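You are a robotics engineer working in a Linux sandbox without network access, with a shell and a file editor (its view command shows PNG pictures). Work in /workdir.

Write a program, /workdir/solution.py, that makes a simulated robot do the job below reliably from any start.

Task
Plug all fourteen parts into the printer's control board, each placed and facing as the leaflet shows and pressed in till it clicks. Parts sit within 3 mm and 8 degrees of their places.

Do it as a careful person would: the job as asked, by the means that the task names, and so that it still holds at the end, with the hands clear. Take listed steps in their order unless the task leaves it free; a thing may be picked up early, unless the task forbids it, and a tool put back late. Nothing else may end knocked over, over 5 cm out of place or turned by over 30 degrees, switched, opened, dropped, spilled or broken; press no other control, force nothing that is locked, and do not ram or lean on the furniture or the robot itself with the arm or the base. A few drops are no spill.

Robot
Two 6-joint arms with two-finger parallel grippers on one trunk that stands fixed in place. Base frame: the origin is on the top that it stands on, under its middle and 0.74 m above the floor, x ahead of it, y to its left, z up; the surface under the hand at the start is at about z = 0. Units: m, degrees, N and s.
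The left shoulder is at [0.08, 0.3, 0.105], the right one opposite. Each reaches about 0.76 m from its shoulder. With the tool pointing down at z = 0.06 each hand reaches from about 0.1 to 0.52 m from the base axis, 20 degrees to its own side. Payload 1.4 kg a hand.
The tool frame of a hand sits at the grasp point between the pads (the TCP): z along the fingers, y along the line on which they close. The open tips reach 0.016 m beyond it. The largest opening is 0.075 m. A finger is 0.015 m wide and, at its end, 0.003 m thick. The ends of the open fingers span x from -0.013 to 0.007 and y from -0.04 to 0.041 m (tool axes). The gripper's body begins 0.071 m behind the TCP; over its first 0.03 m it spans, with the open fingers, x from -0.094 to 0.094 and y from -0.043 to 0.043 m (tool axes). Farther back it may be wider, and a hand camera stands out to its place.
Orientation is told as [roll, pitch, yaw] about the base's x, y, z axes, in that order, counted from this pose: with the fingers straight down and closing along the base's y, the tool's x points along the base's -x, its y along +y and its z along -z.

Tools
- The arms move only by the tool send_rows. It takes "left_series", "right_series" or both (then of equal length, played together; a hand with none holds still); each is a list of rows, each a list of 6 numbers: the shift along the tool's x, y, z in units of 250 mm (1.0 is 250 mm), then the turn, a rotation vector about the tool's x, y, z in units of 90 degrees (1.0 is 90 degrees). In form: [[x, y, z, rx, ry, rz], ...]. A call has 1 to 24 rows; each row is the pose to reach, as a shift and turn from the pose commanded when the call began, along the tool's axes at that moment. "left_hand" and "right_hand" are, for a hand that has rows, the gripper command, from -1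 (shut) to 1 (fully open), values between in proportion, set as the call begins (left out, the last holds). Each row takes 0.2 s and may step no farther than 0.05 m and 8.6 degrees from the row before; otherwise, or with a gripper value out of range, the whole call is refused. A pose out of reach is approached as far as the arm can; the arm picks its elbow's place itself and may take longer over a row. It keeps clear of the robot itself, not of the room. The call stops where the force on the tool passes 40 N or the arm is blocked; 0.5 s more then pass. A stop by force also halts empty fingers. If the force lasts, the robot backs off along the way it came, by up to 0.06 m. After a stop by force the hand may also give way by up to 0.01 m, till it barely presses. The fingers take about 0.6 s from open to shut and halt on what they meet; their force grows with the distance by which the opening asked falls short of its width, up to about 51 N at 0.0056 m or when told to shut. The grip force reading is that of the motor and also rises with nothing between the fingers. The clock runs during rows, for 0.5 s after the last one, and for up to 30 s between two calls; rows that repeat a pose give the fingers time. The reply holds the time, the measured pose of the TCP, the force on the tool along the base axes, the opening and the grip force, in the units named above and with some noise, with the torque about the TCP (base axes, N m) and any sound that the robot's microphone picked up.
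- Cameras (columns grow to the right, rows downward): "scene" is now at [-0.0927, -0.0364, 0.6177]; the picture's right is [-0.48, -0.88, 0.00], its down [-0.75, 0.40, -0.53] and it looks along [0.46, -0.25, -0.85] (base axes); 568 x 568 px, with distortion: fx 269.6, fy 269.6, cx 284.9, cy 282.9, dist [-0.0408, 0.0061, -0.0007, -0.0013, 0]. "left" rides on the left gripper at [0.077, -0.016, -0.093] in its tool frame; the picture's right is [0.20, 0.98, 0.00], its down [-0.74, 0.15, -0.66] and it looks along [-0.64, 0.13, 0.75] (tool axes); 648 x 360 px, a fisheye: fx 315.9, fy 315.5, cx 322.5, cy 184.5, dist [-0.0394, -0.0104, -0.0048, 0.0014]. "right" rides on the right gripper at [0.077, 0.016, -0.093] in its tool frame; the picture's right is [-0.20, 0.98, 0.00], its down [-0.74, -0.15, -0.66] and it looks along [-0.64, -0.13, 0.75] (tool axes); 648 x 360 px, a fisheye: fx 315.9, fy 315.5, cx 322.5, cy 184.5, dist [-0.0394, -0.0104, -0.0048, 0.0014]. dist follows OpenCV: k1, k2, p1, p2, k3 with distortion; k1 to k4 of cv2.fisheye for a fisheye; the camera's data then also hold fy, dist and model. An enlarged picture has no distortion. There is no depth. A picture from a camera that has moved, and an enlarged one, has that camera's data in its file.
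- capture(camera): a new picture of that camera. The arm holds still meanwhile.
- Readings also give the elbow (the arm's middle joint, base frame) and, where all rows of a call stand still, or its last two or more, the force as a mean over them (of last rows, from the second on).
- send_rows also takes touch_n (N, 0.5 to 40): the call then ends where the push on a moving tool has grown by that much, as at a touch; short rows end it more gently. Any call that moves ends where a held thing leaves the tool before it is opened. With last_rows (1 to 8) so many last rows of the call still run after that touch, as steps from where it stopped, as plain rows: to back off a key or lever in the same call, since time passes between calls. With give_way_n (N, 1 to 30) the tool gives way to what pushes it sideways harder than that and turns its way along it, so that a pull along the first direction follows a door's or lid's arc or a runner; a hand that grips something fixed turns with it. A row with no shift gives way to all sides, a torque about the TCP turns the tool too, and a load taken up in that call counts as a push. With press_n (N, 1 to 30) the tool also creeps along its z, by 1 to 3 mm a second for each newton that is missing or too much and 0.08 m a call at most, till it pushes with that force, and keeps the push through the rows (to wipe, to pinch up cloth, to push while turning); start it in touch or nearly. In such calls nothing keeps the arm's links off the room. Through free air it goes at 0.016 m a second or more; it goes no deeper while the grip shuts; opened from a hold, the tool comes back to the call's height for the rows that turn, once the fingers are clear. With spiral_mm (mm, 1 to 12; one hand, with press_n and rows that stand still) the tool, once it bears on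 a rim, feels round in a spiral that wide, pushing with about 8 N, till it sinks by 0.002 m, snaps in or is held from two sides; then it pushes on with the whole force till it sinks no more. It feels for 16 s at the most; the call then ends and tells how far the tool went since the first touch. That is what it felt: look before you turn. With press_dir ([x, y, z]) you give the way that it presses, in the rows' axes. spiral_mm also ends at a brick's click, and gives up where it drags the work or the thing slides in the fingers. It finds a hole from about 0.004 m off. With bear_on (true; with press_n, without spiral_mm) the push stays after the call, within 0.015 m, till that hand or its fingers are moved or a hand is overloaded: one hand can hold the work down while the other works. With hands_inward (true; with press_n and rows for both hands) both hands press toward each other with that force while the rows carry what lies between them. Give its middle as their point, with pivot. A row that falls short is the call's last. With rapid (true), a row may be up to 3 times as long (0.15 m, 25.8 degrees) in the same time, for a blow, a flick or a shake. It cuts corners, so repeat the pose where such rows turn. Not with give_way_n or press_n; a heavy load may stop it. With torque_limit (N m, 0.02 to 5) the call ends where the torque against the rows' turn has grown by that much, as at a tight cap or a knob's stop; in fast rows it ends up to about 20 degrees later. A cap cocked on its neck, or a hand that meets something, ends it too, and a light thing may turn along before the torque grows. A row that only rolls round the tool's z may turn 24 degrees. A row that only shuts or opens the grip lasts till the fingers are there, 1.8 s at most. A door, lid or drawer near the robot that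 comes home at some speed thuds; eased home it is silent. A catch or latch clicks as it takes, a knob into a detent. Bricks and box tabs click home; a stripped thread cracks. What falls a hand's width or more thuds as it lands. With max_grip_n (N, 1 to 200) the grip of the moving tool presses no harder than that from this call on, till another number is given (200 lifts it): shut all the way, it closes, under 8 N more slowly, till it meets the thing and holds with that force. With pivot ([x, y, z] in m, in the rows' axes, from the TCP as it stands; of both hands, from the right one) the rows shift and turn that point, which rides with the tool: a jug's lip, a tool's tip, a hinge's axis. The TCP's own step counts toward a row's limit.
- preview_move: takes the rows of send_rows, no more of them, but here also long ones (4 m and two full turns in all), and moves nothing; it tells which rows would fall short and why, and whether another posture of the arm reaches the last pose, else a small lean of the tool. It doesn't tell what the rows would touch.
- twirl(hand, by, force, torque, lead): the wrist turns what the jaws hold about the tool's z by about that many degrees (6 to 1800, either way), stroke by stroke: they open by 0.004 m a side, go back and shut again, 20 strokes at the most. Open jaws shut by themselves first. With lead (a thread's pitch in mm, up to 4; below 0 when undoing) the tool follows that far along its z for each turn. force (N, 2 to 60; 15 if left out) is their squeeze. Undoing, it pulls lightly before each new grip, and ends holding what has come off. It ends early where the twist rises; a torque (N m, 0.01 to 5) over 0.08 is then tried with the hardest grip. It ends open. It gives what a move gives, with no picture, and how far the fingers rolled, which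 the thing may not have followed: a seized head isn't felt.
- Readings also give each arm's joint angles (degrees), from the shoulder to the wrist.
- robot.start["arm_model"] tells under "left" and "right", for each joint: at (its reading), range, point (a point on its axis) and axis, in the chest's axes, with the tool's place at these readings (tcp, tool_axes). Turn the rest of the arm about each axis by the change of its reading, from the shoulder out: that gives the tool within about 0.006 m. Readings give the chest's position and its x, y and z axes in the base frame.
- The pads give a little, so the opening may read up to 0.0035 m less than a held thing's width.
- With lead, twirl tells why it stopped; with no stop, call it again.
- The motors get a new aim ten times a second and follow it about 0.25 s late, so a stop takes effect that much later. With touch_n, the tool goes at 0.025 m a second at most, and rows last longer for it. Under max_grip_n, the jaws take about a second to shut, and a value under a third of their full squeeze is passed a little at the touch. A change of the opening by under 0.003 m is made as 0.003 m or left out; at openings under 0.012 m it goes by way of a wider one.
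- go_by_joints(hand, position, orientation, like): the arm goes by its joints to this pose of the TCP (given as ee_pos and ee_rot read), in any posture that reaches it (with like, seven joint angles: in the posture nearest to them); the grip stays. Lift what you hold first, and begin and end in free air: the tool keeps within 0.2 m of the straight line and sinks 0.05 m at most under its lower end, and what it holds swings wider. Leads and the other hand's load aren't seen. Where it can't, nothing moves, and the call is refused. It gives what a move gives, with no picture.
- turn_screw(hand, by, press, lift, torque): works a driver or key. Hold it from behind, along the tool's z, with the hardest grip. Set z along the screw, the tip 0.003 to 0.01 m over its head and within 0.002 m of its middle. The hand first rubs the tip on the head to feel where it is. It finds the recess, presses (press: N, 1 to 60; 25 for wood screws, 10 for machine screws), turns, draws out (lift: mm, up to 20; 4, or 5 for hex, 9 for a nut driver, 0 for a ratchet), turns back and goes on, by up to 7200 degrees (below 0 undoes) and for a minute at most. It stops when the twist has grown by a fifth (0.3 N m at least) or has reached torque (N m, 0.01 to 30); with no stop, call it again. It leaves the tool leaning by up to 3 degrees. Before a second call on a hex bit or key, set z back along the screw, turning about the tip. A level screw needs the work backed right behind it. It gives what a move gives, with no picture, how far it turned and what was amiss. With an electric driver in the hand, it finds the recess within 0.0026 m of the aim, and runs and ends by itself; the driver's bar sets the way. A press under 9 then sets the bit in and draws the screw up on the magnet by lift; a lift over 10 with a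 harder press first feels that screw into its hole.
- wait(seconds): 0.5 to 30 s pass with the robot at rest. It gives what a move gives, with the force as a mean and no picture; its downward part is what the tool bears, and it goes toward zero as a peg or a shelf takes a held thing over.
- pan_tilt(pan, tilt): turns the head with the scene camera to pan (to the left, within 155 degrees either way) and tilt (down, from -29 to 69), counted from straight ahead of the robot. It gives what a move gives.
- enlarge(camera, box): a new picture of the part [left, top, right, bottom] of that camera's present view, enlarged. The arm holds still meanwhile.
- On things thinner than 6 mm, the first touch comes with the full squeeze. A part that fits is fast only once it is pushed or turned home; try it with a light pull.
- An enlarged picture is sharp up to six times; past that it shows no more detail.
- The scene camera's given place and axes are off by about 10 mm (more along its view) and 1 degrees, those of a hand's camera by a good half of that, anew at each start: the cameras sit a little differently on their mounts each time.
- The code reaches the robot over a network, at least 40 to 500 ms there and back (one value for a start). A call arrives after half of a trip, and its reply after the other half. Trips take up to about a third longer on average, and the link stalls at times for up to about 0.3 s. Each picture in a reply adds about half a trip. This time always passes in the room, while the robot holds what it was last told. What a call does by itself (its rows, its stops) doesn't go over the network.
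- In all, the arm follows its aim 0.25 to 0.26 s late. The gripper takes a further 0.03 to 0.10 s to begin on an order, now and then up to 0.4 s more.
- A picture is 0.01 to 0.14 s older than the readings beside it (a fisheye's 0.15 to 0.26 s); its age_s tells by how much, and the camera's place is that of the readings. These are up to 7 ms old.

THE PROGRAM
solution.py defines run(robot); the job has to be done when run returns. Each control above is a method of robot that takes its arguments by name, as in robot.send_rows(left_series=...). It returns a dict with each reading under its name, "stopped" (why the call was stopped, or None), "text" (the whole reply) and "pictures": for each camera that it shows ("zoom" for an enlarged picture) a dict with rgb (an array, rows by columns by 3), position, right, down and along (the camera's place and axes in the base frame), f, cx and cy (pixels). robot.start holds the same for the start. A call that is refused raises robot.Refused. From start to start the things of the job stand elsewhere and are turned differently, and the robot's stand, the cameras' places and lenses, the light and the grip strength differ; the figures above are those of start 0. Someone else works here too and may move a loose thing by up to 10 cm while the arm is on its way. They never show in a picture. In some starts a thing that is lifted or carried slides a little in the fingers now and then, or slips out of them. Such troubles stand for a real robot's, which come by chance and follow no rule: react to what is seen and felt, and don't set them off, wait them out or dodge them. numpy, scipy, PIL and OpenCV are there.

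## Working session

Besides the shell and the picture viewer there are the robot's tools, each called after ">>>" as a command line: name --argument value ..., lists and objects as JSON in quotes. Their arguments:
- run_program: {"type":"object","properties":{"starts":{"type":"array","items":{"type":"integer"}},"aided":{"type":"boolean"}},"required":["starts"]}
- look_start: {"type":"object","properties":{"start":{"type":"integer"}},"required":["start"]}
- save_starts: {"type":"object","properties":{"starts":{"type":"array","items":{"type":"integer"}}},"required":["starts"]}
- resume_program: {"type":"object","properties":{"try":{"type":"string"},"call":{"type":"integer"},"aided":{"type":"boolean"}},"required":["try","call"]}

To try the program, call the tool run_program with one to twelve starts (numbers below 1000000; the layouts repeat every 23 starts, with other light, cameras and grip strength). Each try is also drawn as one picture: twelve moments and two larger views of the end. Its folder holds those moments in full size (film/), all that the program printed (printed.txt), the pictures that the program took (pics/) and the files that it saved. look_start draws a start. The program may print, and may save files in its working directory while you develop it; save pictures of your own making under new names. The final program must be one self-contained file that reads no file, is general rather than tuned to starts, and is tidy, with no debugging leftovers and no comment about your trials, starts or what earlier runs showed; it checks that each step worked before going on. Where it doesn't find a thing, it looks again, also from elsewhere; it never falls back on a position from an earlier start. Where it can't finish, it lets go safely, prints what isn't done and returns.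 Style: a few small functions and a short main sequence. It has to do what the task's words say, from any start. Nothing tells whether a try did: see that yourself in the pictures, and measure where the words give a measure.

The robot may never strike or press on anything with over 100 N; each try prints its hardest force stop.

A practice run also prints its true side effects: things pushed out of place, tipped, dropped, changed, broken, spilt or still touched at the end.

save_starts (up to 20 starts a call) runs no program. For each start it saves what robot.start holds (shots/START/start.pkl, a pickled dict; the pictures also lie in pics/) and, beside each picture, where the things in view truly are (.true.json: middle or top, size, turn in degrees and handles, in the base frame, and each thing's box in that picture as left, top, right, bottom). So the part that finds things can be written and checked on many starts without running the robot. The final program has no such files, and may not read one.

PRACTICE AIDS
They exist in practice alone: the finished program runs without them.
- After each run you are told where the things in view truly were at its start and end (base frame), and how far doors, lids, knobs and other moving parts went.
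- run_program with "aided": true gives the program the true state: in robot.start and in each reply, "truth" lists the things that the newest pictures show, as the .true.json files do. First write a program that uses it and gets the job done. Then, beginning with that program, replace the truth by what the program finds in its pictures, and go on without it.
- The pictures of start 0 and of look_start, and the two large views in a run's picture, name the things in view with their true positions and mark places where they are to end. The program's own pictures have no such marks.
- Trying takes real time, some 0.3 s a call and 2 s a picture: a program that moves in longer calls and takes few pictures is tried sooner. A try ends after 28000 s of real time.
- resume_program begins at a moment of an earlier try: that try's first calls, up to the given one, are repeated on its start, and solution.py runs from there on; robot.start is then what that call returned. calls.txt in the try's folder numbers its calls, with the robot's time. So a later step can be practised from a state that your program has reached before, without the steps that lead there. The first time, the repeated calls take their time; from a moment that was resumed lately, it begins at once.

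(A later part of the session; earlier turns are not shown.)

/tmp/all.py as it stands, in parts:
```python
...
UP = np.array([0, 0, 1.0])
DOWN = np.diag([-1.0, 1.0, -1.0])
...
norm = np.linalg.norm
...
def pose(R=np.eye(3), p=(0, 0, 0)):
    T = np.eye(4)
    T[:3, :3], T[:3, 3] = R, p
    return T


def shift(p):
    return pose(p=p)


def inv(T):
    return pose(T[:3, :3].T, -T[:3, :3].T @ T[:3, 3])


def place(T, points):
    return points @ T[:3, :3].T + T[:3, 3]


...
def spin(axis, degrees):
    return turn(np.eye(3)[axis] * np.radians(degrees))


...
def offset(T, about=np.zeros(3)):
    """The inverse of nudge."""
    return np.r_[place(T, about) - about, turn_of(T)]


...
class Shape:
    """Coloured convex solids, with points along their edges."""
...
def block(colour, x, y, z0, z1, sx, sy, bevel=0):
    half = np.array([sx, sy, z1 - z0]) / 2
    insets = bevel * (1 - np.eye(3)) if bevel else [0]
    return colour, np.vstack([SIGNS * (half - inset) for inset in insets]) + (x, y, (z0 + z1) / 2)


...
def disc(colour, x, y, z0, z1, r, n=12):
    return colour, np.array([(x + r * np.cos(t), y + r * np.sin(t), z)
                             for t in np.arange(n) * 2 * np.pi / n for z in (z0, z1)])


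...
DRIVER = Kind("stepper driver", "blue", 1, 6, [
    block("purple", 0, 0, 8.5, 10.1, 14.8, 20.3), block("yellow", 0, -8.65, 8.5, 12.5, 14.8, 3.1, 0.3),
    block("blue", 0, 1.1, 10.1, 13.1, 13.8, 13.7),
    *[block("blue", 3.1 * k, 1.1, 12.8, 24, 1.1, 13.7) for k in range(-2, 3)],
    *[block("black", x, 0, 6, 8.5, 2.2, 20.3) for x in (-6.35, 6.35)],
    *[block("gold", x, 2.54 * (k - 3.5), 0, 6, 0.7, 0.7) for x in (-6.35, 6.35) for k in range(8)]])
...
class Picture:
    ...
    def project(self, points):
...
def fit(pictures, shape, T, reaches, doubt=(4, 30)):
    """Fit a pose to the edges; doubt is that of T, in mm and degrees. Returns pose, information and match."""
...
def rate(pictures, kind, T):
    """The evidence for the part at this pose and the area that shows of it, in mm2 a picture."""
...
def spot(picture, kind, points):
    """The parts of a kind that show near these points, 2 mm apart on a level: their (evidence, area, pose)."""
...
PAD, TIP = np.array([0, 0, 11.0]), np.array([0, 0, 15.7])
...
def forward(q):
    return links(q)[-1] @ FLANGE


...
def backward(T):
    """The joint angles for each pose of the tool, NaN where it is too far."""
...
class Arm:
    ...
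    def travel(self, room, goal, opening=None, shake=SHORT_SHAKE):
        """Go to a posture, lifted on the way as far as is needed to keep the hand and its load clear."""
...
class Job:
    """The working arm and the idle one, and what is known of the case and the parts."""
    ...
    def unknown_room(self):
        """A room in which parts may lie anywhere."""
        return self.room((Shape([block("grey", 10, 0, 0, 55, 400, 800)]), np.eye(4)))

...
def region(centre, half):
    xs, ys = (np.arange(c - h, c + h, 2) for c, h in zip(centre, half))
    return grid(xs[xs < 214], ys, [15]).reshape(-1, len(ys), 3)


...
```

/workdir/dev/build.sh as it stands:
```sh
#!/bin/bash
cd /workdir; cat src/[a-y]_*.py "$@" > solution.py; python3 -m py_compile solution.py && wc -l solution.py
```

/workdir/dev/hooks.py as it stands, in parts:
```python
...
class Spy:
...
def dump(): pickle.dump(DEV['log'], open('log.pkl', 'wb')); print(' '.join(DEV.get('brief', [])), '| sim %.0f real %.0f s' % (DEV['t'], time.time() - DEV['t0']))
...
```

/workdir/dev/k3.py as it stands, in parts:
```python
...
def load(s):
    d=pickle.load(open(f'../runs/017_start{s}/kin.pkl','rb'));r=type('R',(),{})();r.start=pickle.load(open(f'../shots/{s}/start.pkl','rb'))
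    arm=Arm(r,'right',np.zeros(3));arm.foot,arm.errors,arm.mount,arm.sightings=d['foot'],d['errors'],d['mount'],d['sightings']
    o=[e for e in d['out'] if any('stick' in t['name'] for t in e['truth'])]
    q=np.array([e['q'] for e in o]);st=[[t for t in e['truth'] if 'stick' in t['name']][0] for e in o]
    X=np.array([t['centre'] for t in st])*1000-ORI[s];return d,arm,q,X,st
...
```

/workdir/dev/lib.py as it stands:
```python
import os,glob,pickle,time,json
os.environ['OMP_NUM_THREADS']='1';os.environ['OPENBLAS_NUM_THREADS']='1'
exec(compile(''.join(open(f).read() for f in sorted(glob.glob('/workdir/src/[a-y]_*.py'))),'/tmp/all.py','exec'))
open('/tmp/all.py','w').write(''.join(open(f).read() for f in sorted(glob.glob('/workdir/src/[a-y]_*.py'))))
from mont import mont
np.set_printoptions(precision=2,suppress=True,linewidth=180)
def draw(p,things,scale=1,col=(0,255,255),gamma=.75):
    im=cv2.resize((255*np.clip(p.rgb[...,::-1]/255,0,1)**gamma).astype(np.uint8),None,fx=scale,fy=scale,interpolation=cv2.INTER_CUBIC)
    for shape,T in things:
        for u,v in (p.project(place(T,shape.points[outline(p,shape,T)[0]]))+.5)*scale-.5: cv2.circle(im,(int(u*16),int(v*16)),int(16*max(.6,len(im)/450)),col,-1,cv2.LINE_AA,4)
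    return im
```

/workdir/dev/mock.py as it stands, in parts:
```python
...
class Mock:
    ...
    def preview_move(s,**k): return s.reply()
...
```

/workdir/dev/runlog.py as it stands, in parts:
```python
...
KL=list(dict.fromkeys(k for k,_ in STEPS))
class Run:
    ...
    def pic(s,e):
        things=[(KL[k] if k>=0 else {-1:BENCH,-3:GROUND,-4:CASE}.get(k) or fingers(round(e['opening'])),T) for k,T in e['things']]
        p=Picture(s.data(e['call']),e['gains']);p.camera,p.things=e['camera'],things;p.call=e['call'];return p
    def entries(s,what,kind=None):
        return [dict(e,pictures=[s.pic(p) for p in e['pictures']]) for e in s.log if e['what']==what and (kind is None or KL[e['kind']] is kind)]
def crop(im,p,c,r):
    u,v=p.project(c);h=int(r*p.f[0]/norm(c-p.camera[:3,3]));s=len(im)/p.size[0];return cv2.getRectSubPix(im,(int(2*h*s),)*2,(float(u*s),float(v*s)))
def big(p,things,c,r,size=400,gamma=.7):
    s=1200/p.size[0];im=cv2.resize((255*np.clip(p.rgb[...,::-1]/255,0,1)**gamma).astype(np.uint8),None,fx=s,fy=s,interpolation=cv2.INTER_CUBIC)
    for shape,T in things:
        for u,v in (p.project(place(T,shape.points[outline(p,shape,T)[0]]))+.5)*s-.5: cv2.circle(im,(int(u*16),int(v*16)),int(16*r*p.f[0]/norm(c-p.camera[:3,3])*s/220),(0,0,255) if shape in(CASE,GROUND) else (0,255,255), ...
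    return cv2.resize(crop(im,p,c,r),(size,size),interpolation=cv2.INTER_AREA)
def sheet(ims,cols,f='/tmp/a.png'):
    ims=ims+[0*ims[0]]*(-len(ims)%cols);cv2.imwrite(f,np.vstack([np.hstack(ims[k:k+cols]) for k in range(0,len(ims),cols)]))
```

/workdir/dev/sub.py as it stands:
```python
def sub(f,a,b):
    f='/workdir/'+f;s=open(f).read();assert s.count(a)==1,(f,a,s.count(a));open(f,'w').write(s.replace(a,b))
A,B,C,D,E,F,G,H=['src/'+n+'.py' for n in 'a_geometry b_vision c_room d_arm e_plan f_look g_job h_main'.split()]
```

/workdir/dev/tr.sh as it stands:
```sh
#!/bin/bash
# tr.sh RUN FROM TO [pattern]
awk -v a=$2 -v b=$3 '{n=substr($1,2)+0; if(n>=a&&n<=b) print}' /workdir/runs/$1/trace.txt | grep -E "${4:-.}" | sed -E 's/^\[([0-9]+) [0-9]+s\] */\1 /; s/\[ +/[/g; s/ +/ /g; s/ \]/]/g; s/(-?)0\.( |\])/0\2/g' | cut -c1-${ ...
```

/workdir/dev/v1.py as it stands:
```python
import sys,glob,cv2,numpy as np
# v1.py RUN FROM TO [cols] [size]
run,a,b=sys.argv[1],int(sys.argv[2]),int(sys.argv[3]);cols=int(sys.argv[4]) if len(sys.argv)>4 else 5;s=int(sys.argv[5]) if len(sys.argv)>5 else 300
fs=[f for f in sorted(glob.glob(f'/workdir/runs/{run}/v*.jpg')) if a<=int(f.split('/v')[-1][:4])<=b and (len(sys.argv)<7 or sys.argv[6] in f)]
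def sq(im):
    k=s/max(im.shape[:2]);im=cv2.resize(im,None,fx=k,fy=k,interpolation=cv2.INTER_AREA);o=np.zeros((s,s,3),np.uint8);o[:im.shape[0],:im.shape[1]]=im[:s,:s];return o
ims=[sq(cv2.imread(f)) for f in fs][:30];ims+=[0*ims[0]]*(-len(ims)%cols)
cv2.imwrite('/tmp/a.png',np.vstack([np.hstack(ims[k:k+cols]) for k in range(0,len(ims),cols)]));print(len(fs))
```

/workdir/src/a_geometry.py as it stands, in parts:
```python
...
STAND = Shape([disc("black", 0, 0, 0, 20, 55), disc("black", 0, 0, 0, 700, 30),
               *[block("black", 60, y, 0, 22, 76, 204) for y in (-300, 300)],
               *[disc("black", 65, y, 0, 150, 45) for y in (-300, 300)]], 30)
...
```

```bash
cd /workdir/dev && W=165 ./tr.sh 021_start16 190 520 'plan|HITCH|look|text|====|fingers 0' | head -60
```

```text
195 look stepper driver odds 839 per 2.1 at [-47.9 -259.8 20] moved [-3.7 -1.1 -1.] up [-0.0, -0.0, 1.0] turned 10 rested [0 0.5 -2.3] lead 1212 in 2
195 plan 0s right PLUG x lean 0 0 pad [0 -3. 17.] width 14.8 open 28.8 to [42.9 16.5 23.5] q [-37. 11. 24. 58. -1. -6.]
200 fingers 0 -> 13.7 miss [-0.2 1.6 -0.6] shift [-0.1 -0.3 0] F [0.0, 0.6, 0.2]
223 look stepper driver odds 807 per 2.0 at [42.5 17.4 35.8] moved [-0.3 0.9 0.3] up [0.0, -0.0, 1.0] turned 1 rested [0.4 0.4 -0.9] lead 1075 in 2
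231 text: ['heard: snap']
237 look stepper driver odds 725 per 1.8 at [42.2 16.5 35.8] moved [-0.2 -0.4 0.3] up [-0.0, -0.0, 1.0] turned 0 rested [0.4 0.3 -0.9] lead 1030 in 2
237 ===== stepper driver 4
243 look stepper driver odds 715 per 1.6 at [47.4 349.4 13.6] moved [-0.1 0.1 3.5] up [-0.01, -1.0, -0.08] turned 10 rested [0 0 0] lead 1063 in 2
243 plan 1s right LAY z lean 25 25 pad [-6.7 -0.2 15.] width 18.0 open 32.0 to [-179. 190.4 10.2] q [58. 48. -30 48. -2. -4.]
248 fingers 0 -> 22.6 miss [-1.8 -2.4 1.2] shift [1.1 1.6 0.7] F [2.2, 3.3, 0.2]
250 HITCH the fingers didn't get the part
263 look stepper driver odds 697 per 1.6 at [46.1 355.6 10.2] moved [-1.3 6.2 -3.4] up [-0.0, -1.0, -0.0] turned 5 rested [0.3 0.5 -1.1] lead 1006 in 2
263 plan 1s right LAY z lean 25 25 pad [-6.3 0.7 15.] width 18.0 open 32.0 to [-179. 190.4 10.2] q [57. 49. -31. 48. 2. -1.]
268 fingers 0 -> 23.4 miss [0.5 0.1 -0.1] shift [0.3 0.6 0.7] F [-3.9, -6.4, 0.7]
270 HITCH the fingers didn't get the part
283 look stepper driver odds 809 per 1.8 at [42. 360.1 10.2] moved [-4. 4.5 0] up [-0.0, -1.0, -0.0] turned 4 rested [0.4 0.5 -1.] lead 1040 in 2
283 plan 1s right LAY z lean 20 20 pad [-8.5 3.1 15.] width 18.0 open 32.0 to [-179. 190.4 10.2] q [57. 57. -46. 60 3. -4.]
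288 fingers 0 -> 23.4 miss [-0.3 1.3 3.2] shift [0.3 0.1 0.5] F [7.2, 11.5, 4.3]
290 HITCH the fingers didn't get the part
303 look stepper driver odds 648 per 1.4 at [36.5 363.3 10.2] moved [-5.5 3.3 0] up [0.0, -1.0, -0.0] turned 2 rested [-0.1 -0.5 0.6] lead 980 in 2
303 plan 1s right LAY z lean 20 20 pad [-8.5 3.1 15.] width 18.0 open 32.0 to [-179. 190.4 10.2] q [58. 56. -45. 60 2. -2.]
308 fingers 0 -> 23.4 miss [0.1 0.1 3.2] shift [1.3 1.9 0.3] F [4.7, 8.1, 2.2]
310 HITCH the fingers didn't get the part
323 look stepper driver odds 633 per 1.4 at [32.6 368. 10.2] moved [-3.9 4.6 0] up [-0.0, -1.0, -0.0] turned 2 rested [0 0.1 -0.1] lead 656 in 2
323 plan 1s right LAY z lean 20 20 pad [-8.5 3.1 15.] width 18.0 open 32.0 to [-179. 190.4 10.2] q [59. 57. -47. 61. 1. 0]
328 fingers 0 -> 23.4 miss [1.5 0.3 3.3] shift [-0.2 0.3 0.1] F [-3.1, -4.2, -0.4]
330 HITCH the fingers didn't get the part
343 look stepper driver odds 693 per 1.6 at [29.6 372. 10.2] moved [-3. 4.1 0] up [-0.0, -1.0, -0.0] turned 0 rested [0.2 0.3 -0.7] lead 1012 in 2
343 plan 1s right LAY z lean 20 20 pad [-8.5 3.1 15.] width 18.0 open 32.0 to [-179. 190.4 10.2] q [59. 58. -49. 62. 1. 1.]
348 fingers 0 -> 23.4 miss [0.1 -0.6 2.8] shift [1. 1.5 0.9] F [5.5, 8.8, 1.2]
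350 HITCH the fingers didn't get the part
363 look stepper driver odds 697 per 1.6 at [26. 375.8 12.5] moved [-3.6 3.8 2.3] up [0.0, -0.99, -0.12] turned 7 rested [0 0 0] lead 928 in 2
363 plan 1s right LAY z lean 26 25 pad [-6.3 0.7 15.] width 18.0 open 32.0 to [-179. 190.4 10.2] q [62. 52. -36. 51. -7. 2.]
369 HITCH the fingers didn't get the part
382 look stepper driver odds 788 per 1.7 at [26.4 381.6 10.2] moved [0.4 5.7 -2.3] up [-0.0, -1.0, -0.0] turned 8 rested [-0.4 -1.2 1.8] lead 995 in 2
382 plan 1s right LAY z lean 25 25 pad [-6.3 0.7 15.] width 18.0 open 32.0 to [-179. 190.4 10.2] q [60 53. -38. 51. 2. -1.]
387 fingers 0 -> 23.0 miss [0.2 0.8 2.3] shift [-0.2 -0.1 -0.3] F [2.7, 4.9, 0.4]
389 HITCH the fingers didn't get the part
402 look stepper driver odds 634 per 1.4 at [21.9 383.9 10.6] moved [-4.5 2.3 0.4] up [0.0, -0.99, -0.12] turned 7 rested [0 0 0] lead 985 in 2
402 plan 1s right LAY z lean 26 25 pad [-6.3 0.7 15.] width 18.0 open 32.0 to [-179. 190.4 10.2] q [63. 52. -37. 51. -6. -1.]
408 HITCH the fingers didn't get the part
421 look stepper driver odds 734 per 1.6 at [25.1 385.3 10.2] moved [3.2 1.5 -0.4] up [-0.0, -1.0, -0.0] turned 8 rested [-0.2 -0.4 0.6] lead 987 in 2
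421 plan 1s right LAY z lean 30 30 pad [-4.6 -2. 15.] width 18.0 open 32.0 to [-179. 190.4 10.2] q [60 48. -28. 41. 4. -4.]
426 fingers 0 -> 23.0 miss [-0.1 0 0] shift [0.1 0.2 0.4] F [-3.0, -5.8, 0.1]
428 HITCH the fingers didn't get the part
441 look stepper driver odds 648 per 1.4 at [22.2 387.4 10.7] moved [-2.9 2.1 0.5] up [0.0, -0.99, -0.12] turned 7 rested [0 0 0] lead 1020 in 2
441 plan 1s right LAY z lean 26 25 pad [-6.3 0.7 15.] width 18.0 open 32.0 to [-179. 190.4 10.2] q [63. 53. -39. 51. -5. -3.]
447 HITCH the fingers didn't get the part
460 look stepper driver odds 786 per 1.7 at [19.4 390.7 10.2] moved [-2.8 3.3 -0.5] up [0.0, -1.0, -0.0] turned 9 rested [-0.2 -0.6 1.1] lead 1016 in 2
460 plan 1s right LAY z lean 25 25 pad [-6.3 0.7 15.] width 18.0 open 32.0 to [-179. 190.4 10.2] q [60 55. -41. 53. 4. -7.]
465 fingers 0 -> 23.4 miss [0.3 0.3 -0.1] shift [0.6 0.3 0] F [3.6, 7.1, 1.7]
467 HITCH the fingers didn't get the part
480 look stepper driver odds 782 per 1.8 at [14. 394.6 10.2] moved [-5.4 3.9 0] up [-0.0, -1.0, -0.0] turned 2 rested [0 0.2 -0.3] lead 1046 in 2
480 plan 1s right LAY z lean 25 25 pad [-6.3 0.7 15.] width 18.0 open 32.0 to [-179. 190.4 10.2] q [61. 55. -42. 54. 5. -9.]
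486 HITCH the fingers didn't get the part
499 look stepper driver odds 744 per 1.7 at [10.6 398.8 11.1] moved [-3.4 4.1 1.] up [-0.01, -0.99, -0.12] turned 9 rested [0 0 0] lead 1055 in 2
499 plan 1s right LAY z lean 26 25 pad [-5.3 -4.2 15.] width 18.0 open 32.0 to [-179. 190.4 10.2] q [63. 54. -42. 53. 1. -16.]
505 HITCH the fingers didn't get the part
517 look stepper driver odds 755 per 1.9 at [13.7 403.6 10.2] moved [3.1 4.8 -1.] up [0.0, -1.0, -0.0] turned 7 rested [1.9 0.3 -1.9] lead 1116 in 2
517 plan 1s right LAY z lean 25 25 pad [-6.3 0.7 15.] width 18.0 open 32.0 to [-179. 190.4 10.2] q [61. 59. -50 58. 8. -15.]
```

```bash
cd /workdir/dev && cat > k2.py <<'E'
from runlog import *
r=Run('021_start1');ims=[]
g=[e for e in r.log if e['what']=='gather' and len(e['pictures'])==3]
e=g[3];o=e['origin'];foot=np.array([60,-300,0])-o
S=Shape([block("black",60,-300,0,5,76,204),disc("black",60,-300,0,60,40),disc("black",60,-300,60,150,45)],2)
def dr(p,size=520,rad=150):
    im=cv2.resize((255*np.clip(p.rgb[...,::-1]/255,0,1)**.6).astype(np.uint8),None,fx=2,fy=2,interpolation=cv2.INTER_CUBIC)
    for u,v in (p.project(S.points-o)+.5)*2-.5: cv2.circle(im,(int(u*16),int(v*16)),14,(0,255,255),-1,cv2.LINE_AA,4)
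    return im
p=r.pic(e['pictures'][1]);ims.append(cv2.resize(crop(dr(p),p,foot+[0,0,50],130),(560,560)))
for e in r.log:
    if e['what']=='gather' and len(e['pictures'])==1:
        p=r.pic(e['pictures'][0]);uv=p.project(foot+[0,0,40])
        if norm(uv-p.middle)<215 and abs(uv[1]-180)<150 and len(ims)<6: ims.append(cv2.resize(crop(dr(p),p,foot+[0,0,40],130),(560,560)));print(p.call,p.camera[:3,3]-foot)
sheet(ims,3)
E
python3 k2.py
```

```text
(no output)
```

View /tmp/a.png

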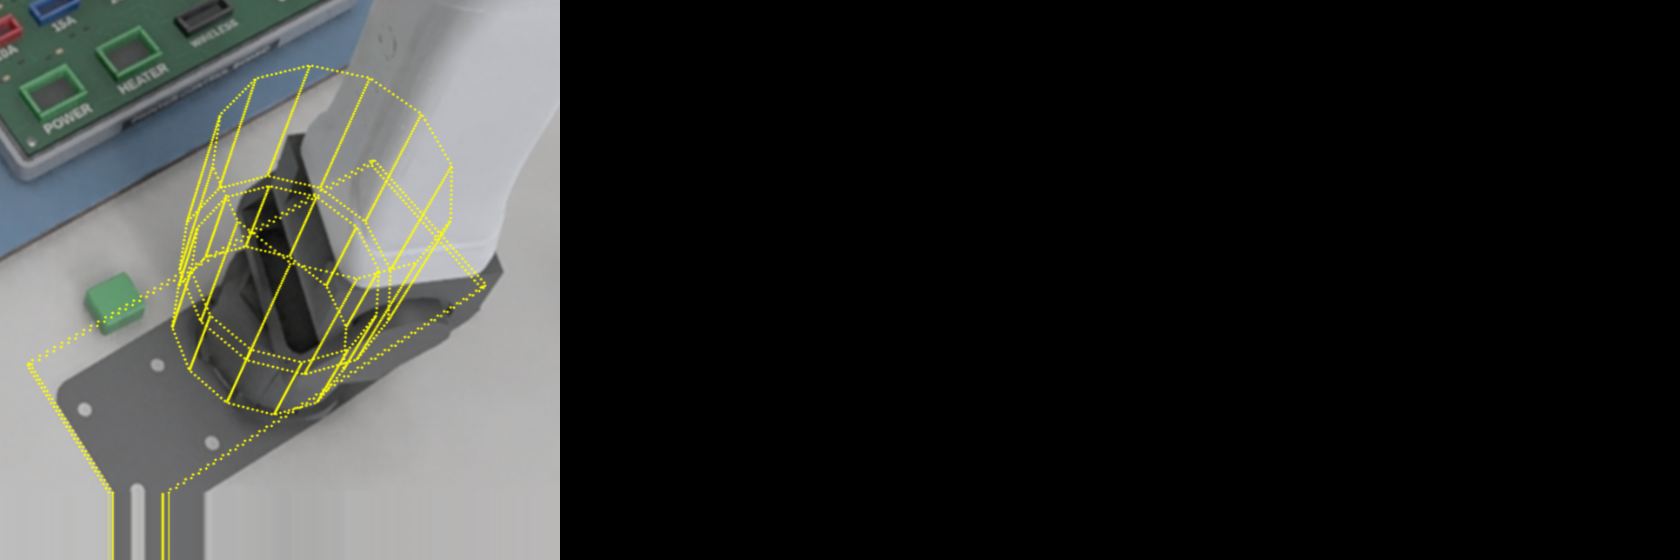

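```bash
cd /workdir/dev && python3 - <<'E'
from sub import *
sub(A,'block("black", 60, y, 0, 22, 76, 204)','block("black", 60, y, -1, 0.4, 76, 204)')
E
cat > x8.py <<'E'

def preview(arm, postures):
    rows = [(offset(inv(forward(arm.aim)) @ forward(q)) / np.repeat([250, np.pi / 2], 3)).tolist() for q in postures]
    return arm.robot.preview_move(**{arm.side + '_series': rows})['text']
def run(robot):
    robot = Spy(robot); job = Job(robot); arm = job.arm
    arm.travel(job.unknown_room(), np.radians([45, 0, 20, 70, 0, 0]), 0)
    seen = {}; f = open('prev.txt', 'w')
    for j6 in (90, 45, 0, -90):
        print('J6', j6)
        for lean in (0, 10, 20, 30, 40, 50):
            s = f' lean {lean}:'
            for r in (55, 70, 85, 100, 115, 130):
                T = pose(spin(1, lean) @ DOWN @ spin(2, j6)); T[:3, 3] = np.array([r, 0, 14]) - T[:3, :3] @ TIP; T = pose(spin(2, 45)) @ T
                qs = [backward(shift(h * UP + h * np.array([.7, .7, 0])) @ T) for h in (80, 40, 20, 0)]
                text = preview(arm, qs); print(j6, lean, r, np.degrees(qs[-1]).round(), text, file=f)
                key = re.sub(r'[-0-9.]+', '#', text); seen.setdefault(key, (len(seen), text)); s += f' {r}:{seen[key][0]}'
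            print(s)
    for k, t in seen.values(): print(k, t[:420].replace('\n', ' | '))
E
cd .. && dev/build.sh dev/hooks.py dev/x8.py
```

```text
1698 solution.py
```

>>> run_program --starts '[1]'

```text
start 1: the program ran to its end; ended at 13 s after 146 calls; force stops 0; side effects: none; picture: runs/022_start1/film.png
truly, at the start (base frame, m): stepper driver middle [0.288, -0.04, 0.016], turned 102.0 degrees; stepper driver middle [0.3, -0.095, 0.018], turned -168.0 degrees; stepper driver middle [0.237, -0.153, 0.016], turned 165.0 degrees; stepper driver middle [0.241, -0.482, 0.016], turned 24.0 degrees; stepper driver middle [0.271, -0.156, 0.02], turned 99.0 degrees; red blade fuse middle [0.43, -0.168, 0.011], turned -112.0 degrees; blue blade fuse middle [0.374, -0.085, 0.011], turned -145.0 degrees; yellow blade fuse middle [0.404, -0.324, 0.011], turned 43.0 degrees; terminal block middle [0.112, -0.248, 0.007], turned 86.0 degrees; terminal block middle [0.211, -0.074, 0.015], turned -122.0 degrees; heater relay middle [0.279, -0.559, 0.016], turned -125.0 degrees; wireless card middle [0.268, -0.52, 0.027], turned -90.0 degrees; firmware stick middle [0.213, -0.52, 0.031], turned -90.0 degrees; board fan middle [0.268, -0.605, 0.02], turned -90.0 degrees; drop off tray middle [0.458, 0.27, 0.03], turned -90.0 degrees; electronics board middle [0.298, -0.35, 0.01], turned -90.0 degrees
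truly, at the end (base frame, m): stepper driver middle [0.288, -0.04, 0.016], turned 102.0 degrees; stepper driver middle [0.3, -0.095, 0.018], turned -168.0 degrees; stepper driver middle [0.237, -0.153, 0.016], turned 165.0 degrees; stepper driver middle [0.271, -0.156, 0.02], turned 99.0 degrees; red blade fuse middle [0.43, -0.168, 0.011], turned -112.0 degrees; yellow blade fuse middle [0.404, -0.324, 0.011], turned 43.0 degrees; terminal block middle [0.112, -0.248, 0.007], turned 86.0 degrees; terminal block middle [0.211, -0.074, 0.015], turned -122.0 degrees; drop off tray middle [0.458, 0.27, 0.03], turned -90.0 degrees; control board case middle [0.258, -0.35, 0.023], turned -90.0 degrees; electronics board middle [0.298, -0.35, 0.01], turned -90.0 degrees; control board leaflet middle [0.563, -0.136, 0.133], turned -92.0 degrees
 turned by [-21.0, 21.0, 0.0] degrees about the base axes)
2 right hand would fall short: row 4 (row 4: the arm would meet the robot's body; short by 0.029 m and 0.0 degrees; no clear posture reaches the last pose from here; it does with the tool turned by [-21.0, 21.0, 0.0] degrees about the base axes)
3 every row is in reach
4 right hand would fall short: row 1, 4 (row 1: joint 4 at its end (1 is at the shoulder); short by 0.004 m and 3.0 degrees; no clear posture reaches the last pose from here)
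5 right hand would fall short: row 1, 2, 4 (row 1: joint 4 at its end (1 is at the shoulder); short by 0.021 m and 24.0 degrees; no clear posture reaches the last pose from here; it does with the tool turned by [-2.0, 28.0, -10.0] degrees about the base axes)
6 right hand would fall short: row 1, 2 (row 1: joint 4 at its end (1 is at the shoulder); short by 0.018 m and 25.0 degrees; another posture of the arm reaches the last pose)
7 right hand would fall short: row 1, 2, 3 (row 1: joint 4 at its end (1 is at the shoulder); short by 0.033 m and 52.0 degrees; another posture of the arm reaches the last pose)
8 right hand would fall short: row 4 (row 4: the arm would meet the robot's body; short by 0.028 m and 0.0 degrees; no clear posture reaches the last pose from here)
9 right hand would fall short: row 1, 4 (row 1: joint 4 at its end (1 is at the shoulder); short by 0.012 m and 8.0 degrees; no clear posture reaches the last pose from here; it does with the tool turned by [-1.0, 14.0, -5.0] degrees about the base axes)
10 right hand would fall short: row 1 (row 1: joint 4 at its end (1 is at the shoulder); short by 0.011 m and 9.0 degrees; another posture of the arm reaches the last pose)
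11 right hand would fall short: row 2, 3, 4 (row 2: the arm would meet the robot's body; short by 0.028 m and 0.0 degrees; no clear posture reaches the last pose from here)
12 right hand would fall short: row 2, 3, 4 (row 2: the arm would meet the robot's body; short by 0.008 m and 0.0 degrees; no clear posture reaches the last pose from here; it does with the tool turned by [-30.0, 0.0, 0.0] degrees about the base axes)
13 right hand would fall short: row 1, 3, 4 (row 1: joint 4 at its end (1 is at the shoulder); short by 0.003 m and 3.0 degrees; no clear posture reaches the last pose from here)
14 right hand would fall short: row 1, 2, 3, 4 (row 1: joint 4 at its end (1 is at the shoulder); short by 0.021 m and 24.0 degrees; no clear posture reaches the last pose from here)
```

```bash
cd /workdir/runs/022_start1 && python3 - <<'E'
import re
from collections import defaultdict
D=defaultdict(str)
for l in open('prev.txt'):
    j6,lean,r=l.split()[:3];m=re.search(r'fall short: row ([0-9, ]+) \(row (\d): (.*?); short by ([0-9.]+)',l)
    if not m: t='ok'
    else:
        rows=m[1].replace(', ','');t=('B%d'%(float(m[4])*1000) if 'body' in m[3] else 'J')+'@'+rows
    D[j6,lean]+=f' {r}:{t:9s}'
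for k,v in D.items(): print('%4s %3s'%k,v)
E
```

```text
  90   0  55:B25@34    70:B14@34    85:B29@4     100:B13@4     115:ok        130:ok       
  90  10  55:B10@34    70:B24@4     85:B10@4     100:ok        115:ok        130:ok       
  90  20  55:J@14      70:B7@4      85:ok        100:ok        115:ok        130:ok       
  90  30  55:J@124     70:J@12      85:J@12      100:J@12      115:J@12      130:J@12     
  90  40  55:J@12      70:J@12      85:J@12      100:J@12      115:J@12      130:J@12     
  90  50  55:J@12      70:J@123     85:J@123     100:J@123     115:J@123     130:J@123    
  45   0  55:B16@34    70:B25@4     85:B7@4      100:ok        115:ok        130:ok       
  45  10  55:B28@4     70:B6@4      85:ok        100:ok        115:ok        130:ok       
  45  20  55:B11@4     70:ok        85:ok        100:ok        115:ok        130:ok       
  45  30  55:J@14      70:J@1       85:J@1       100:J@1       115:J@1       130:J@12     
  45  40  55:J@12      70:J@12      85:J@12      100:J@12      115:J@12      130:J@12     
  45  50  55:J@12      70:J@12      85:J@12      100:J@12      115:J@123     130:J@123    
   0   0  55:B28@234   70:B18@234   85:B8@234    100:B25@34    115:B16@34    130:B32@4    
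   0  10  55:B13@234   70:B29@34    85:B18@34    100:B6@34     115:B22@4     130:B8@4     
   0  20  55:B27@34    70:B12@34    85:B27@4     100:B12@4     115:ok        130:ok       
   0  30  55:J@134     70:J@14      85:J@14      100:J@1       115:J@1       130:J@1      
   0  40  55:J@14      70:J@12      85:J@12      100:J@12      115:J@12      130:J@12     
   0  50  55:J@12      70:J@12      85:J@12      100:J@12      115:J@12      130:J@123    
 -90   0  55:B24@34    70:B11@34    85:B23@4     100:B3@4      115:ok        130:ok       
 -90  10  55:B9@34     70:B24@4     85:B10@4     100:ok        115:ok        130:ok       
 -90  20  55:J@134     70:B21@4     85:B5@4      100:ok        115:ok        130:ok       
 -90  30  55:J@1234    70:J@124     85:J@12      100:J@12      115:J@12      130:J@12     
 -90  40  55:J@124     70:J@124     85:J@12      100:J@12      115:J@12      130:J@12     
 -90  50  55:J@124     70:J@123     85:J@123     100:J@123     115:J@123     130:J@123    
```

```bash
cd /workdir/dev && W=160 ./tr.sh 021_start11 160 330 'plan|HITCH|look|text|====|fingers 0' | head -34; python3 v1.py 021_start11 170 262 6 260 look
```

```text
171 text: ['heard: snap']
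178 look stepper driver odds 756 per 1.9 at [43. 46.8 35.8] moved [0.2 0.5 0.3] up [-0.0, -0.0, 1.0] turned 0 rested [0.3 0.1 -0.5] lead 1113 in 2
178 ===== stepper driver 3
184 HITCH the part isn't there
184 look stepper driver odds 38 per 0.1 at [155.8 238.8 10.8] moved [15.6 4.6 -12.8] up [0.68, 0.73, -0.08] turned 102 rested [0 0 0]
196 look stepper driver odds 93 per 0.3 at [153.1 232.9 15.6] moved [12.8 -1.2 -8.] up [0.35, 0.57, 0.74] turned 58 rested [0 0 0] lead 247 in 2
196 plan 1s right UP x lean 22 30 pad [0 4. 18.9] width 14.8 open 28.8 to [-45. 200 8.] q [18. 40 -13. 52. 21. 50]
202 fingers 0 -> 0.0 miss [2.7 2.6 2.9] shift [0.1 0.1 0.2] F [-4.5, -0.8, -0.9]
204 HITCH the fingers didn't get the part
218 look stepper driver odds 109 per 0.3 at [154.8 234.7 11.8] moved [1.7 1.8 -3.8] up [-0.68, 0.27, 0.68] turned 176 rested [0 0 0] lead 208 in 3
218 plan 0s right PLUG x lean 45 5 pad [0 4.2 25.7] width 13.5 open 18.5 to [42.6 15.9 23.5] q [20 16. 35. -6. 13. 62.]
224 fingers 0 -> 0.0 miss [-0.8 0.4 0.6] shift [-0.1 0.1 0] F [1.4, 0.5, 0.6]
226 HITCH the fingers didn't get the part
238 look stepper driver odds 202 per 0.6 at [154. 237. 11.8] moved [-0.8 2.3 0] up [0.59, 0.44, 0.68] turned 176 rested [0 0 0] lead 258 in 2
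238 plan 1s right UP x lean 37 25 pad [0 8.6 23.4] width 13.5 open 22.5 to [-25. 160 8.] q [15. 35. -1. 36. 35. 41.]
244 fingers 0 -> 0.0 miss [0.9 -0.2 0.1] shift [0.1 -0.2 0.1] F [-1.0, -0.2, -0.4]
246 HITCH the fingers didn't get the part
258 look stepper driver odds 188 per 0.5 at [153.6 238.1 11.4] moved [-0.4 1.1 -0.3] up [0.57, 0.46, 0.68] turned 1 rested [0 0 0] lead 243 in 2
258 plan 0s right UP x lean 35 30 pad [0 4.4 25.6] width 13.5 open 22.5 to [-45. 200 8.] q [15. 33. 2. 33. 31. 44.]
264 fingers 0 -> 0.0 miss [1.6 0.5 2.3] shift [0 0.1 0] F [-3.3, -0.2, -0.4]
266 HITCH the fingers didn't get the part
278 look stepper driver odds 163 per 0.4 at [155.8 237.1 6.8] moved [2.2 -1. -4.6] up [-0.54, 0.33, 0.77] turned 180 rested [0 0 0] lead 98 in 2
278 plan 1s right UP x lean 25 15 pad [0 3.9 26.5] width 13.5 open 26.3 to [-45. 200 8.] q [24. 29. 2. 34. 9. 33.]
283 fingers 0 -> 0.0 miss [-0.5 -0.9 2.5] shift [0.2 0.7 0.4] F [-1.4, -0.9, 0.8]
285 HITCH the fingers didn't get the part
296 look stepper driver odds 266 per 0.9 at [154.2 238. 10.8] moved [11.1 2.3 -12.6] up [0.49, 0.19, 0.85] turned 164 rested [0 0 0] lead 130 in 2
296 plan 0s right PLUG y lean 27 5 pad [4. 1.1 23.7] width 13.7 open 22.7 to [42.6 15.9 23.5] q [24. 39. -16. 51. 25. -32.]
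301 fingers 0 -> 0.0 miss [-1.6 -1. 0.4] shift [0.2 0.1 0.2] F [-4.9, -2.8, -0.7]
303 HITCH the fingers didn't get the part
315 look stepper driver odds 101 per 0.3 at [154.6 237. 9.5] moved [0.4 -0.9 -1.4] up [-0.33, 0.32, 0.89] turned 170 rested [0 0 0] lead 164 in 2
315 plan 0s right PLUG y lean 24 5 pad [-1.1 1.1 25.] width 13.7 open 22.7 to [42.6 16. 23.5] q [37. 31. -3. 38. -9. -26.]
320 fingers 0 -> 0.0 miss [-1.6 -0.8 -1.9] shift [1.1 0.8 1.7] F [-1.9, -1.4, 0.7]
322 HITCH the fingers didn't get the part
13
```

View /tmp/a.png

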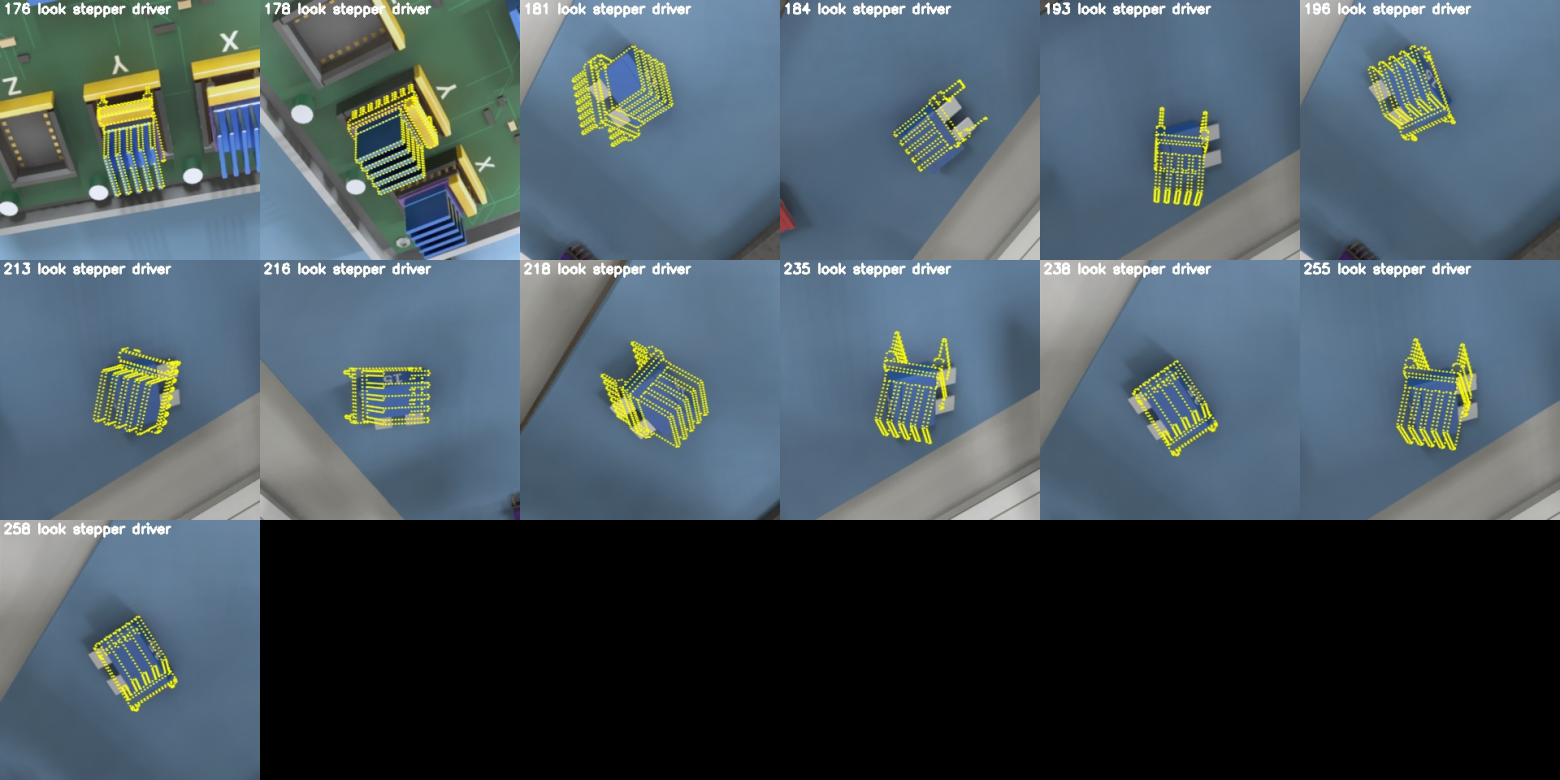

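```bash
cd /workdir/dev && W=260 ./tr.sh 021_start11 0 480 'gather' | head -5; cat > m13.py <<'E'
from runlog import *
import sys
out=[]
for n in sys.argv[1:]:
  r=Run(f'021_start{n}')
  for e in r.log:
    if e['what']!='look': continue
    K=KL[e['kind']];ps=[r.pic(p) for p in e['pictures'][:2]];T,_,m=fit(ps,K,e['T'],(1.2,.6,.4));o,a=rate(ps,K,T)
    out.append((K.name.split()[-1],o/(a+1),m,'%s/%d'%(n,ps[0].call)))
pickle.dump(out,open(f'/tmp/fl{sys.argv[1]}.pkl','wb'))
E
(python3 m13.py 1 3 10 & python3 m13.py 11 15 16; wait); python3 - <<'E'
import pickle
from collections import defaultdict
L=defaultdict(list)
for k,p,m,n in pickle.load(open('/tmp/fl1.pkl','rb'))+pickle.load(open('/tmp/fl11.pkl','rb')): L[k].append((p+3*m,p,m,n))
for k,v in L.items(): v.sort();print(k,len(v),'med %.1f %.1f %.2f'%v[len(v)//2][:3],' '.join('%.1f[%.1f %.2f %s]'%x for x in v[:24 if k=='driver' else 7] if x[1]>-.3))
E
```

```text
33 gather 38s heat[74,-220] term[-126,111] firm[-35,-181] term[-115,235] step[132,316] step[169,-38] step[47,269] yell[118,-117] blue[154,237] wire[5,-164] red[115,190] step[102,153] step[140,234]
112 gather 11s heat[74,-220] term[-128,112] firm[-35,-181] term[-114,235] step[132,316] step[46,270] step[118,-75] yell[118,-116] blue[154,237] wire[6,-165] red[115,190] step[141,235]
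190 gather 13s heat[74,-220] term[-128,112] firm[-35,-181] term[-115,235] step[132,316] step[46,270] yell[118,-116] blue[154,237] wire[6,-165] red[115,190] step[141,235]
210 gather 13s heat[74,-220] term[-128,112] firm[-35,-181] term[-115,235] step[132,316] step[46,270] yell[118,-116] blue[154,237] wire[5,-165] red[115,190] step[141,235]
232 gather 14s heat[74,-220] term[-128,112] firm[-35,-181] term[-114,235] step[132,316] step[46,270] yell[118,-116] blue[156,238] wire[5,-165] red[115,190] step[144,236]
driver 155 med 2.9 1.8 0.36 -0.0[-0.2 0.04 11/350] -0.0[-0.1 0.03 11/456] -0.0[-0.1 0.03 11/375] 0.1[-0.0 0.04 11/467] 0.2[0.1 0.03 11/181] 0.3[0.2 0.04 11/426] 0.3[0.2 0.06 11/644] 0.4[0.3 0.03 11/438] 0.4[0.3 0.05 11/312] 0.4[0.3 0.03 11/213] 0.4[0.4 0.02 11/193] 0.5[0.3 0.07 11/632] 0.6[0.5 0.03 11/406] 0.6[0.5 0.03 11/613] 0.6[0.4 0.05 11/275] 0.6[0.5 0.05 11/387] 0.7[0.6 0.04 11/255] 0.7[0.6 0.03 11/235] 0.8[0.7 0.04 11/361] 0.8[0.7 0.04 11/331] 1.0[0.9 0.05 11/294] 1.6[0.7 0.28 11/653] 1.7[1.2 0.18 1/339]
relay 18 med 3.7 2.7 0.33 2.9[2.4 0.15 10/402] 3.0[2.4 0.18 1/470] 3.1[2.3 0.27 10/367] 3.2[2.2 0.33 11/876] 3.3[2.3 0.32 11/892] 3.3[2.3 0.32 15/364] 3.3[2.4 0.31 15/347]
fuse 64 med 3.2 2.3 0.29 1.7[1.0 0.25 10/678] 1.8[0.9 0.27 15/560] 1.8[1.3 0.15 1/695] 1.9[1.1 0.27 11/1092] 2.0[1.3 0.24 10/574] 2.0[1.2 0.29 11/1018] 2.1[1.2 0.29 15/486]
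fan 10 med 3.0 2.3 0.24 1.8[1.0 0.26 1/727] 1.8[0.8 0.34 10/849] 1.9[1.0 0.29 11/1203] 2.0[1.0 0.33 3/631] 2.2[1.0 0.38 15/668] 3.0[2.3 0.24 1/700] 3.1[2.2 0.29 11/1175]
block 99 med 3.0 2.3 0.22 2.1[1.4 0.22 3/699] 2.1[1.3 0.27 10/968] 2.1[1.3 0.27 11/1274] 2.1[1.3 0.27 1/993] 2.2[2.0 0.08 1/871] 2.3[1.9 0.14 1/847] 2.3[1.8 0.16 1/790]
card 10 med 2.2 1.2 0.34 2.0[1.1 0.29 3/918] 2.0[1.0 0.33 10/975] 2.1[1.3 0.29 10/999] 2.1[1.1 0.35 11/1365] 2.2[1.1 0.34 15/1061] 2.2[1.2 0.34 1/1044] 2.2[1.1 0.36 3/895]
stick 10 med 3.7 2.4 0.45 3.4[2.5 0.28 11/1370] 3.5[2.3 0.40 15/1113] 3.6[2.3 0.42 1/1096] 3.7[2.3 0.45 3/948] 3.7[2.6 0.36 15/1088] 3.7[2.4 0.45 10/1029] 3.8[2.2 0.52 11/1398]
```

```bash
cd /workdir/dev && cat > m14.py <<'E'
from runlog import *
r=Run('021_start11');e=r.entries('gather')[0];ims=[];c=np.array([47,167,19.])
for p in e['pictures'][1:]:
    res=spot(p,DRIVER,region(np.array([0,0 if p is e['pictures'][1] else 270]),(230,155)));print([(round(o),round(a),place(T,DRIVER.centre).round().tolist()) for o,a,T in res])
    ims+=[big(p,[],c,70,500),big(p,[(DRIVER,T) for o,a,T in res],c,70,500)]
sheet(ims[2:],2)
E
python3 m14.py;  W=160 ./tr.sh 021_start11 600 860 'plan|HITCH|look|text|====|fingers 0|press|hand|dip|board' | cut -c1-150| sed -n '8,60p'
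```

```text
[(704, 490, [173.0, -39.0, 13.0]), (525, 379, [110.0, 152.0, 9.0]), (43, 60, [5.0, 38.0, 15.0])]
[(704, 402, [48.0, 269.0, 18.0]), (230, 309, [149.0, 234.0, 14.0]), (759, 481, [135.0, 316.0, 11.0]), (-466, 423, [47.0, 174.0, 21.0]), (511, 380, [110.0, 152.0, 9.0])]
635 look stepper driver odds 92 per 0.2 at [159.5 227.2 10.3] moved [-1.4 1.8 -6.7] up [-0.6, 0.38, 0.7] turned 180 rested [0 0 0]
647 HITCH the part isn't there
647 look stepper driver odds 66 per 0.2 at [157.2 227.6 13.8] moved [-3.7 2.2 -3.2] up [-0.6, 0.36, 0.71] turned 177 rested [0 0 0]
655 look stepper driver odds 324 per 0.8 at [46.1 168.9 21.4] moved [0 0.9 2.7] up [0.93, 0.17, -0.34] turned 17 rested [0 0 0] lead 698 in 2
655 plan 1s right LAY y lean 14 5 pad [-2. 0 12.3] width 20.4 open 34.4 to [-36.5 208.5 16.8] q [25. 10 26. 39. -1. 55.]
660 fingers 0 -> 19.1 miss [-1. -1.7 -0.2] shift [0.3 0.1 0.2] F [2.1, 1.8, 0.4]
672 look stepper driver odds 976 per 2.2 at [-45. 201.2 15.5] moved [0 1.2 -0.3] up [1.0, -0.0, -0.0] turned 5 rested [0 0.2 -0.5] lead 811 in 2
672 plan 1s right UP y lean 40 45 pad [2.3 1.1 21.7] width 13.7 open 27.7 to [-65.2 -220.2 8.6] q [46. -23. 62. 10 0 4.]
677 fingers 0 -> 17.3 miss [0.1 0.4 -0.9] shift [0.2 0 0.4] F [0.6, -0.3, -0.1]
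679 HITCH the fingers didn't get the part
690 look stepper driver odds 984 per 2.1 at [-46.3 203.7 15.5] moved [-1.3 2.4 0] up [1.0, -0.0, -0.0] turned 0 rested [0 0 -0.1] lead 1114 in 2
690 plan 1s right UP y lean 40 45 pad [2.3 1.1 21.7] width 13.7 open 27.7 to [-65.2 -220.2 8.6] q [47. -23. 62. 9. -1. 5.]
695 fingers 0 -> 17.3 miss [1.1 -0.7 0.4] shift [1.3 1.2 1.] F [1.4, 3.4, 2.3]
697 HITCH the fingers didn't get the part
708 look stepper driver odds 941 per 2.0 at [-47. 205.6 15.5] moved [-0.7 1.9 0] up [1.0, -0.0, -0.0] turned 2 rested [0 0.1 -0.2] lead 947 in 2
708 plan 1s right LAY y lean 0 0 pad [-2. 0 9.] width 20.4 open 34.4 to [-59. 250.4 15.4] q [45. 16. 18. 54. 2. 5.]
713 fingers 0 -> 19.2 miss [-1.5 -1.7 0.8] shift [0.1 0 0] F [-0.5, -0.6, 0.5]
724 look stepper driver odds 1019 per 2.2 at [-65.3 238.3 15.5] moved [-0.3 -1.7 0] up [1.0, -0.0, -0.0] turned 1 rested [0.3 0.1 -0.6] lead 897 in 2
724 plan 1s right UP y lean 40 45 pad [2.3 1.1 21.7] width 13.7 open 27.7 to [-65.2 -220.2 8.6] q [50 -19. 59. 8. 9. -7.]
729 fingers 0 -> 13.3 miss [-2.1 -2. -0.1] shift [1.4 1.4 1.] F [1.9, -0.5, 0.8]
741 look stepper driver odds 711 per 1.6 at [-65.8 -218.9 20] moved [-1.5 0.7 -0.5] up [0.0, 0.0, 1.0] turned 5 rested [-0.2 -0.1 0.5] lead 1294 in 2
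741 plan 0s right PLUG x lean 0 0 pad [0 -3. 17.] width 14.8 open 28.8 to [42.6 -44.1 23.5] q [-53. 14. 18. 56. 0 9.]
746 fingers 0 -> 13.8 miss [0.5 -0.4 -0.4] shift [0.4 -0.3 0.1] F [-1.3, 0.4, -0.2]
750 in hand [-2.1 1.5 -0.5 0.4 1.2 0.5] odds 450 per 1.5
750 board [0.6 1.5 0 0 -0.2 0.3] 0.46 0.46 case [1. 1.3 0.2]
755 dip miss [0.2 -0.7 0.2]
765 press held z [2.4 2.1 1. 0.5 0.1 -0.5 -2.4 2.2] xy [-1.9 0] [-3.9 0.1] F 28 open 12.6 clicks 0 None
768 in hand [-1.7 1.6 0 0.6 -1. 1.] odds 331 per 1.2
768 board [-0.4 -1. 0.1 0 -0.2 -0.2] 0.44 0.44 case [0.9 0.5 0]
771 dip miss [-0.4 0 -0.3]
779 press held z [2.1 1.1 0.2 -0.3 -0.7 -1.3 -3.2 2.3] xy [-0.5 0.1] [-1.8 0.8] F 28 open 12.6 clicks 0 None
782 in hand [-1.8 1.6 0.2 0.4 -1.3 0.9] odds 335 per 1.2
782 board [0 -0.3 0 -0.1 -0.2 0.1] 0.44 0.44 case [0.9 0.1 0]
788 dip miss [1.3 0.3 -0.3]
799 press held z [3.3 1. 0.2 -0.4 -0.9 -1.5 -2.8 2.] xy [-2. 0.4] [-3.2 0.6] F 28 open 12.6 clicks 0 None
801 HITCH the part doesn't go in
817 look stepper driver odds 678 per 1.8 at [-65.3 -218.6 20] moved [0.5 0.3 0] up [0.0, -0.0, 1.0] turned 3 rested [-0.1 -0.4 -0.8] lead 1144 in 2
817 plan 0s right PLUG y lean 0 0 pad [-3. 1.1 19.] width 13.7 open 27.7 to [42.5 -44.1 23.5] q [-60 4. 29. 55. 0 95.]
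822 fingers 0 -> 13.0 miss [-0.1 0.6 -0.1] shift [0 -0.1 0.1] F [-0.8, -0.2, -0.1]
826 in hand [-0.7 0.8 0.4 -0.3 -2.1 -0.6] odds 314 per 1.0
826 board [0.7 0.2 -0.2 -0.1 -0.1 0.1] 0.40 0.40 case [1.3 0.1 0]
830 dip miss [0 0.5 -0.2]
841 press held z [4.4 4.1 3.6 3.1 2.1 -0.6 -2.5 4.8] xy [2. 2.1] [-1.6 1.1] F 28 open 13.0 clicks 0 None
844 in hand [-0.8 0.7 0.4 0 -1.4 -0.4] odds 316 per 1.0
844 board [-0.2 -0.1 0.1 -0.1 -0.1 -0.1] 0.41 0.41 case [1.2 0 0]
850 dip miss [-1.1 -1.3 -1.2]
860 look stepper driver odds 727 per 1.9 at [43.5 -44.8 35.8] moved [1. -0.7 0.3] up [0.0, -0.0, 1.0] turned 1 rested [0.4 -0.6 -1.3] lead 1054 in 2
```

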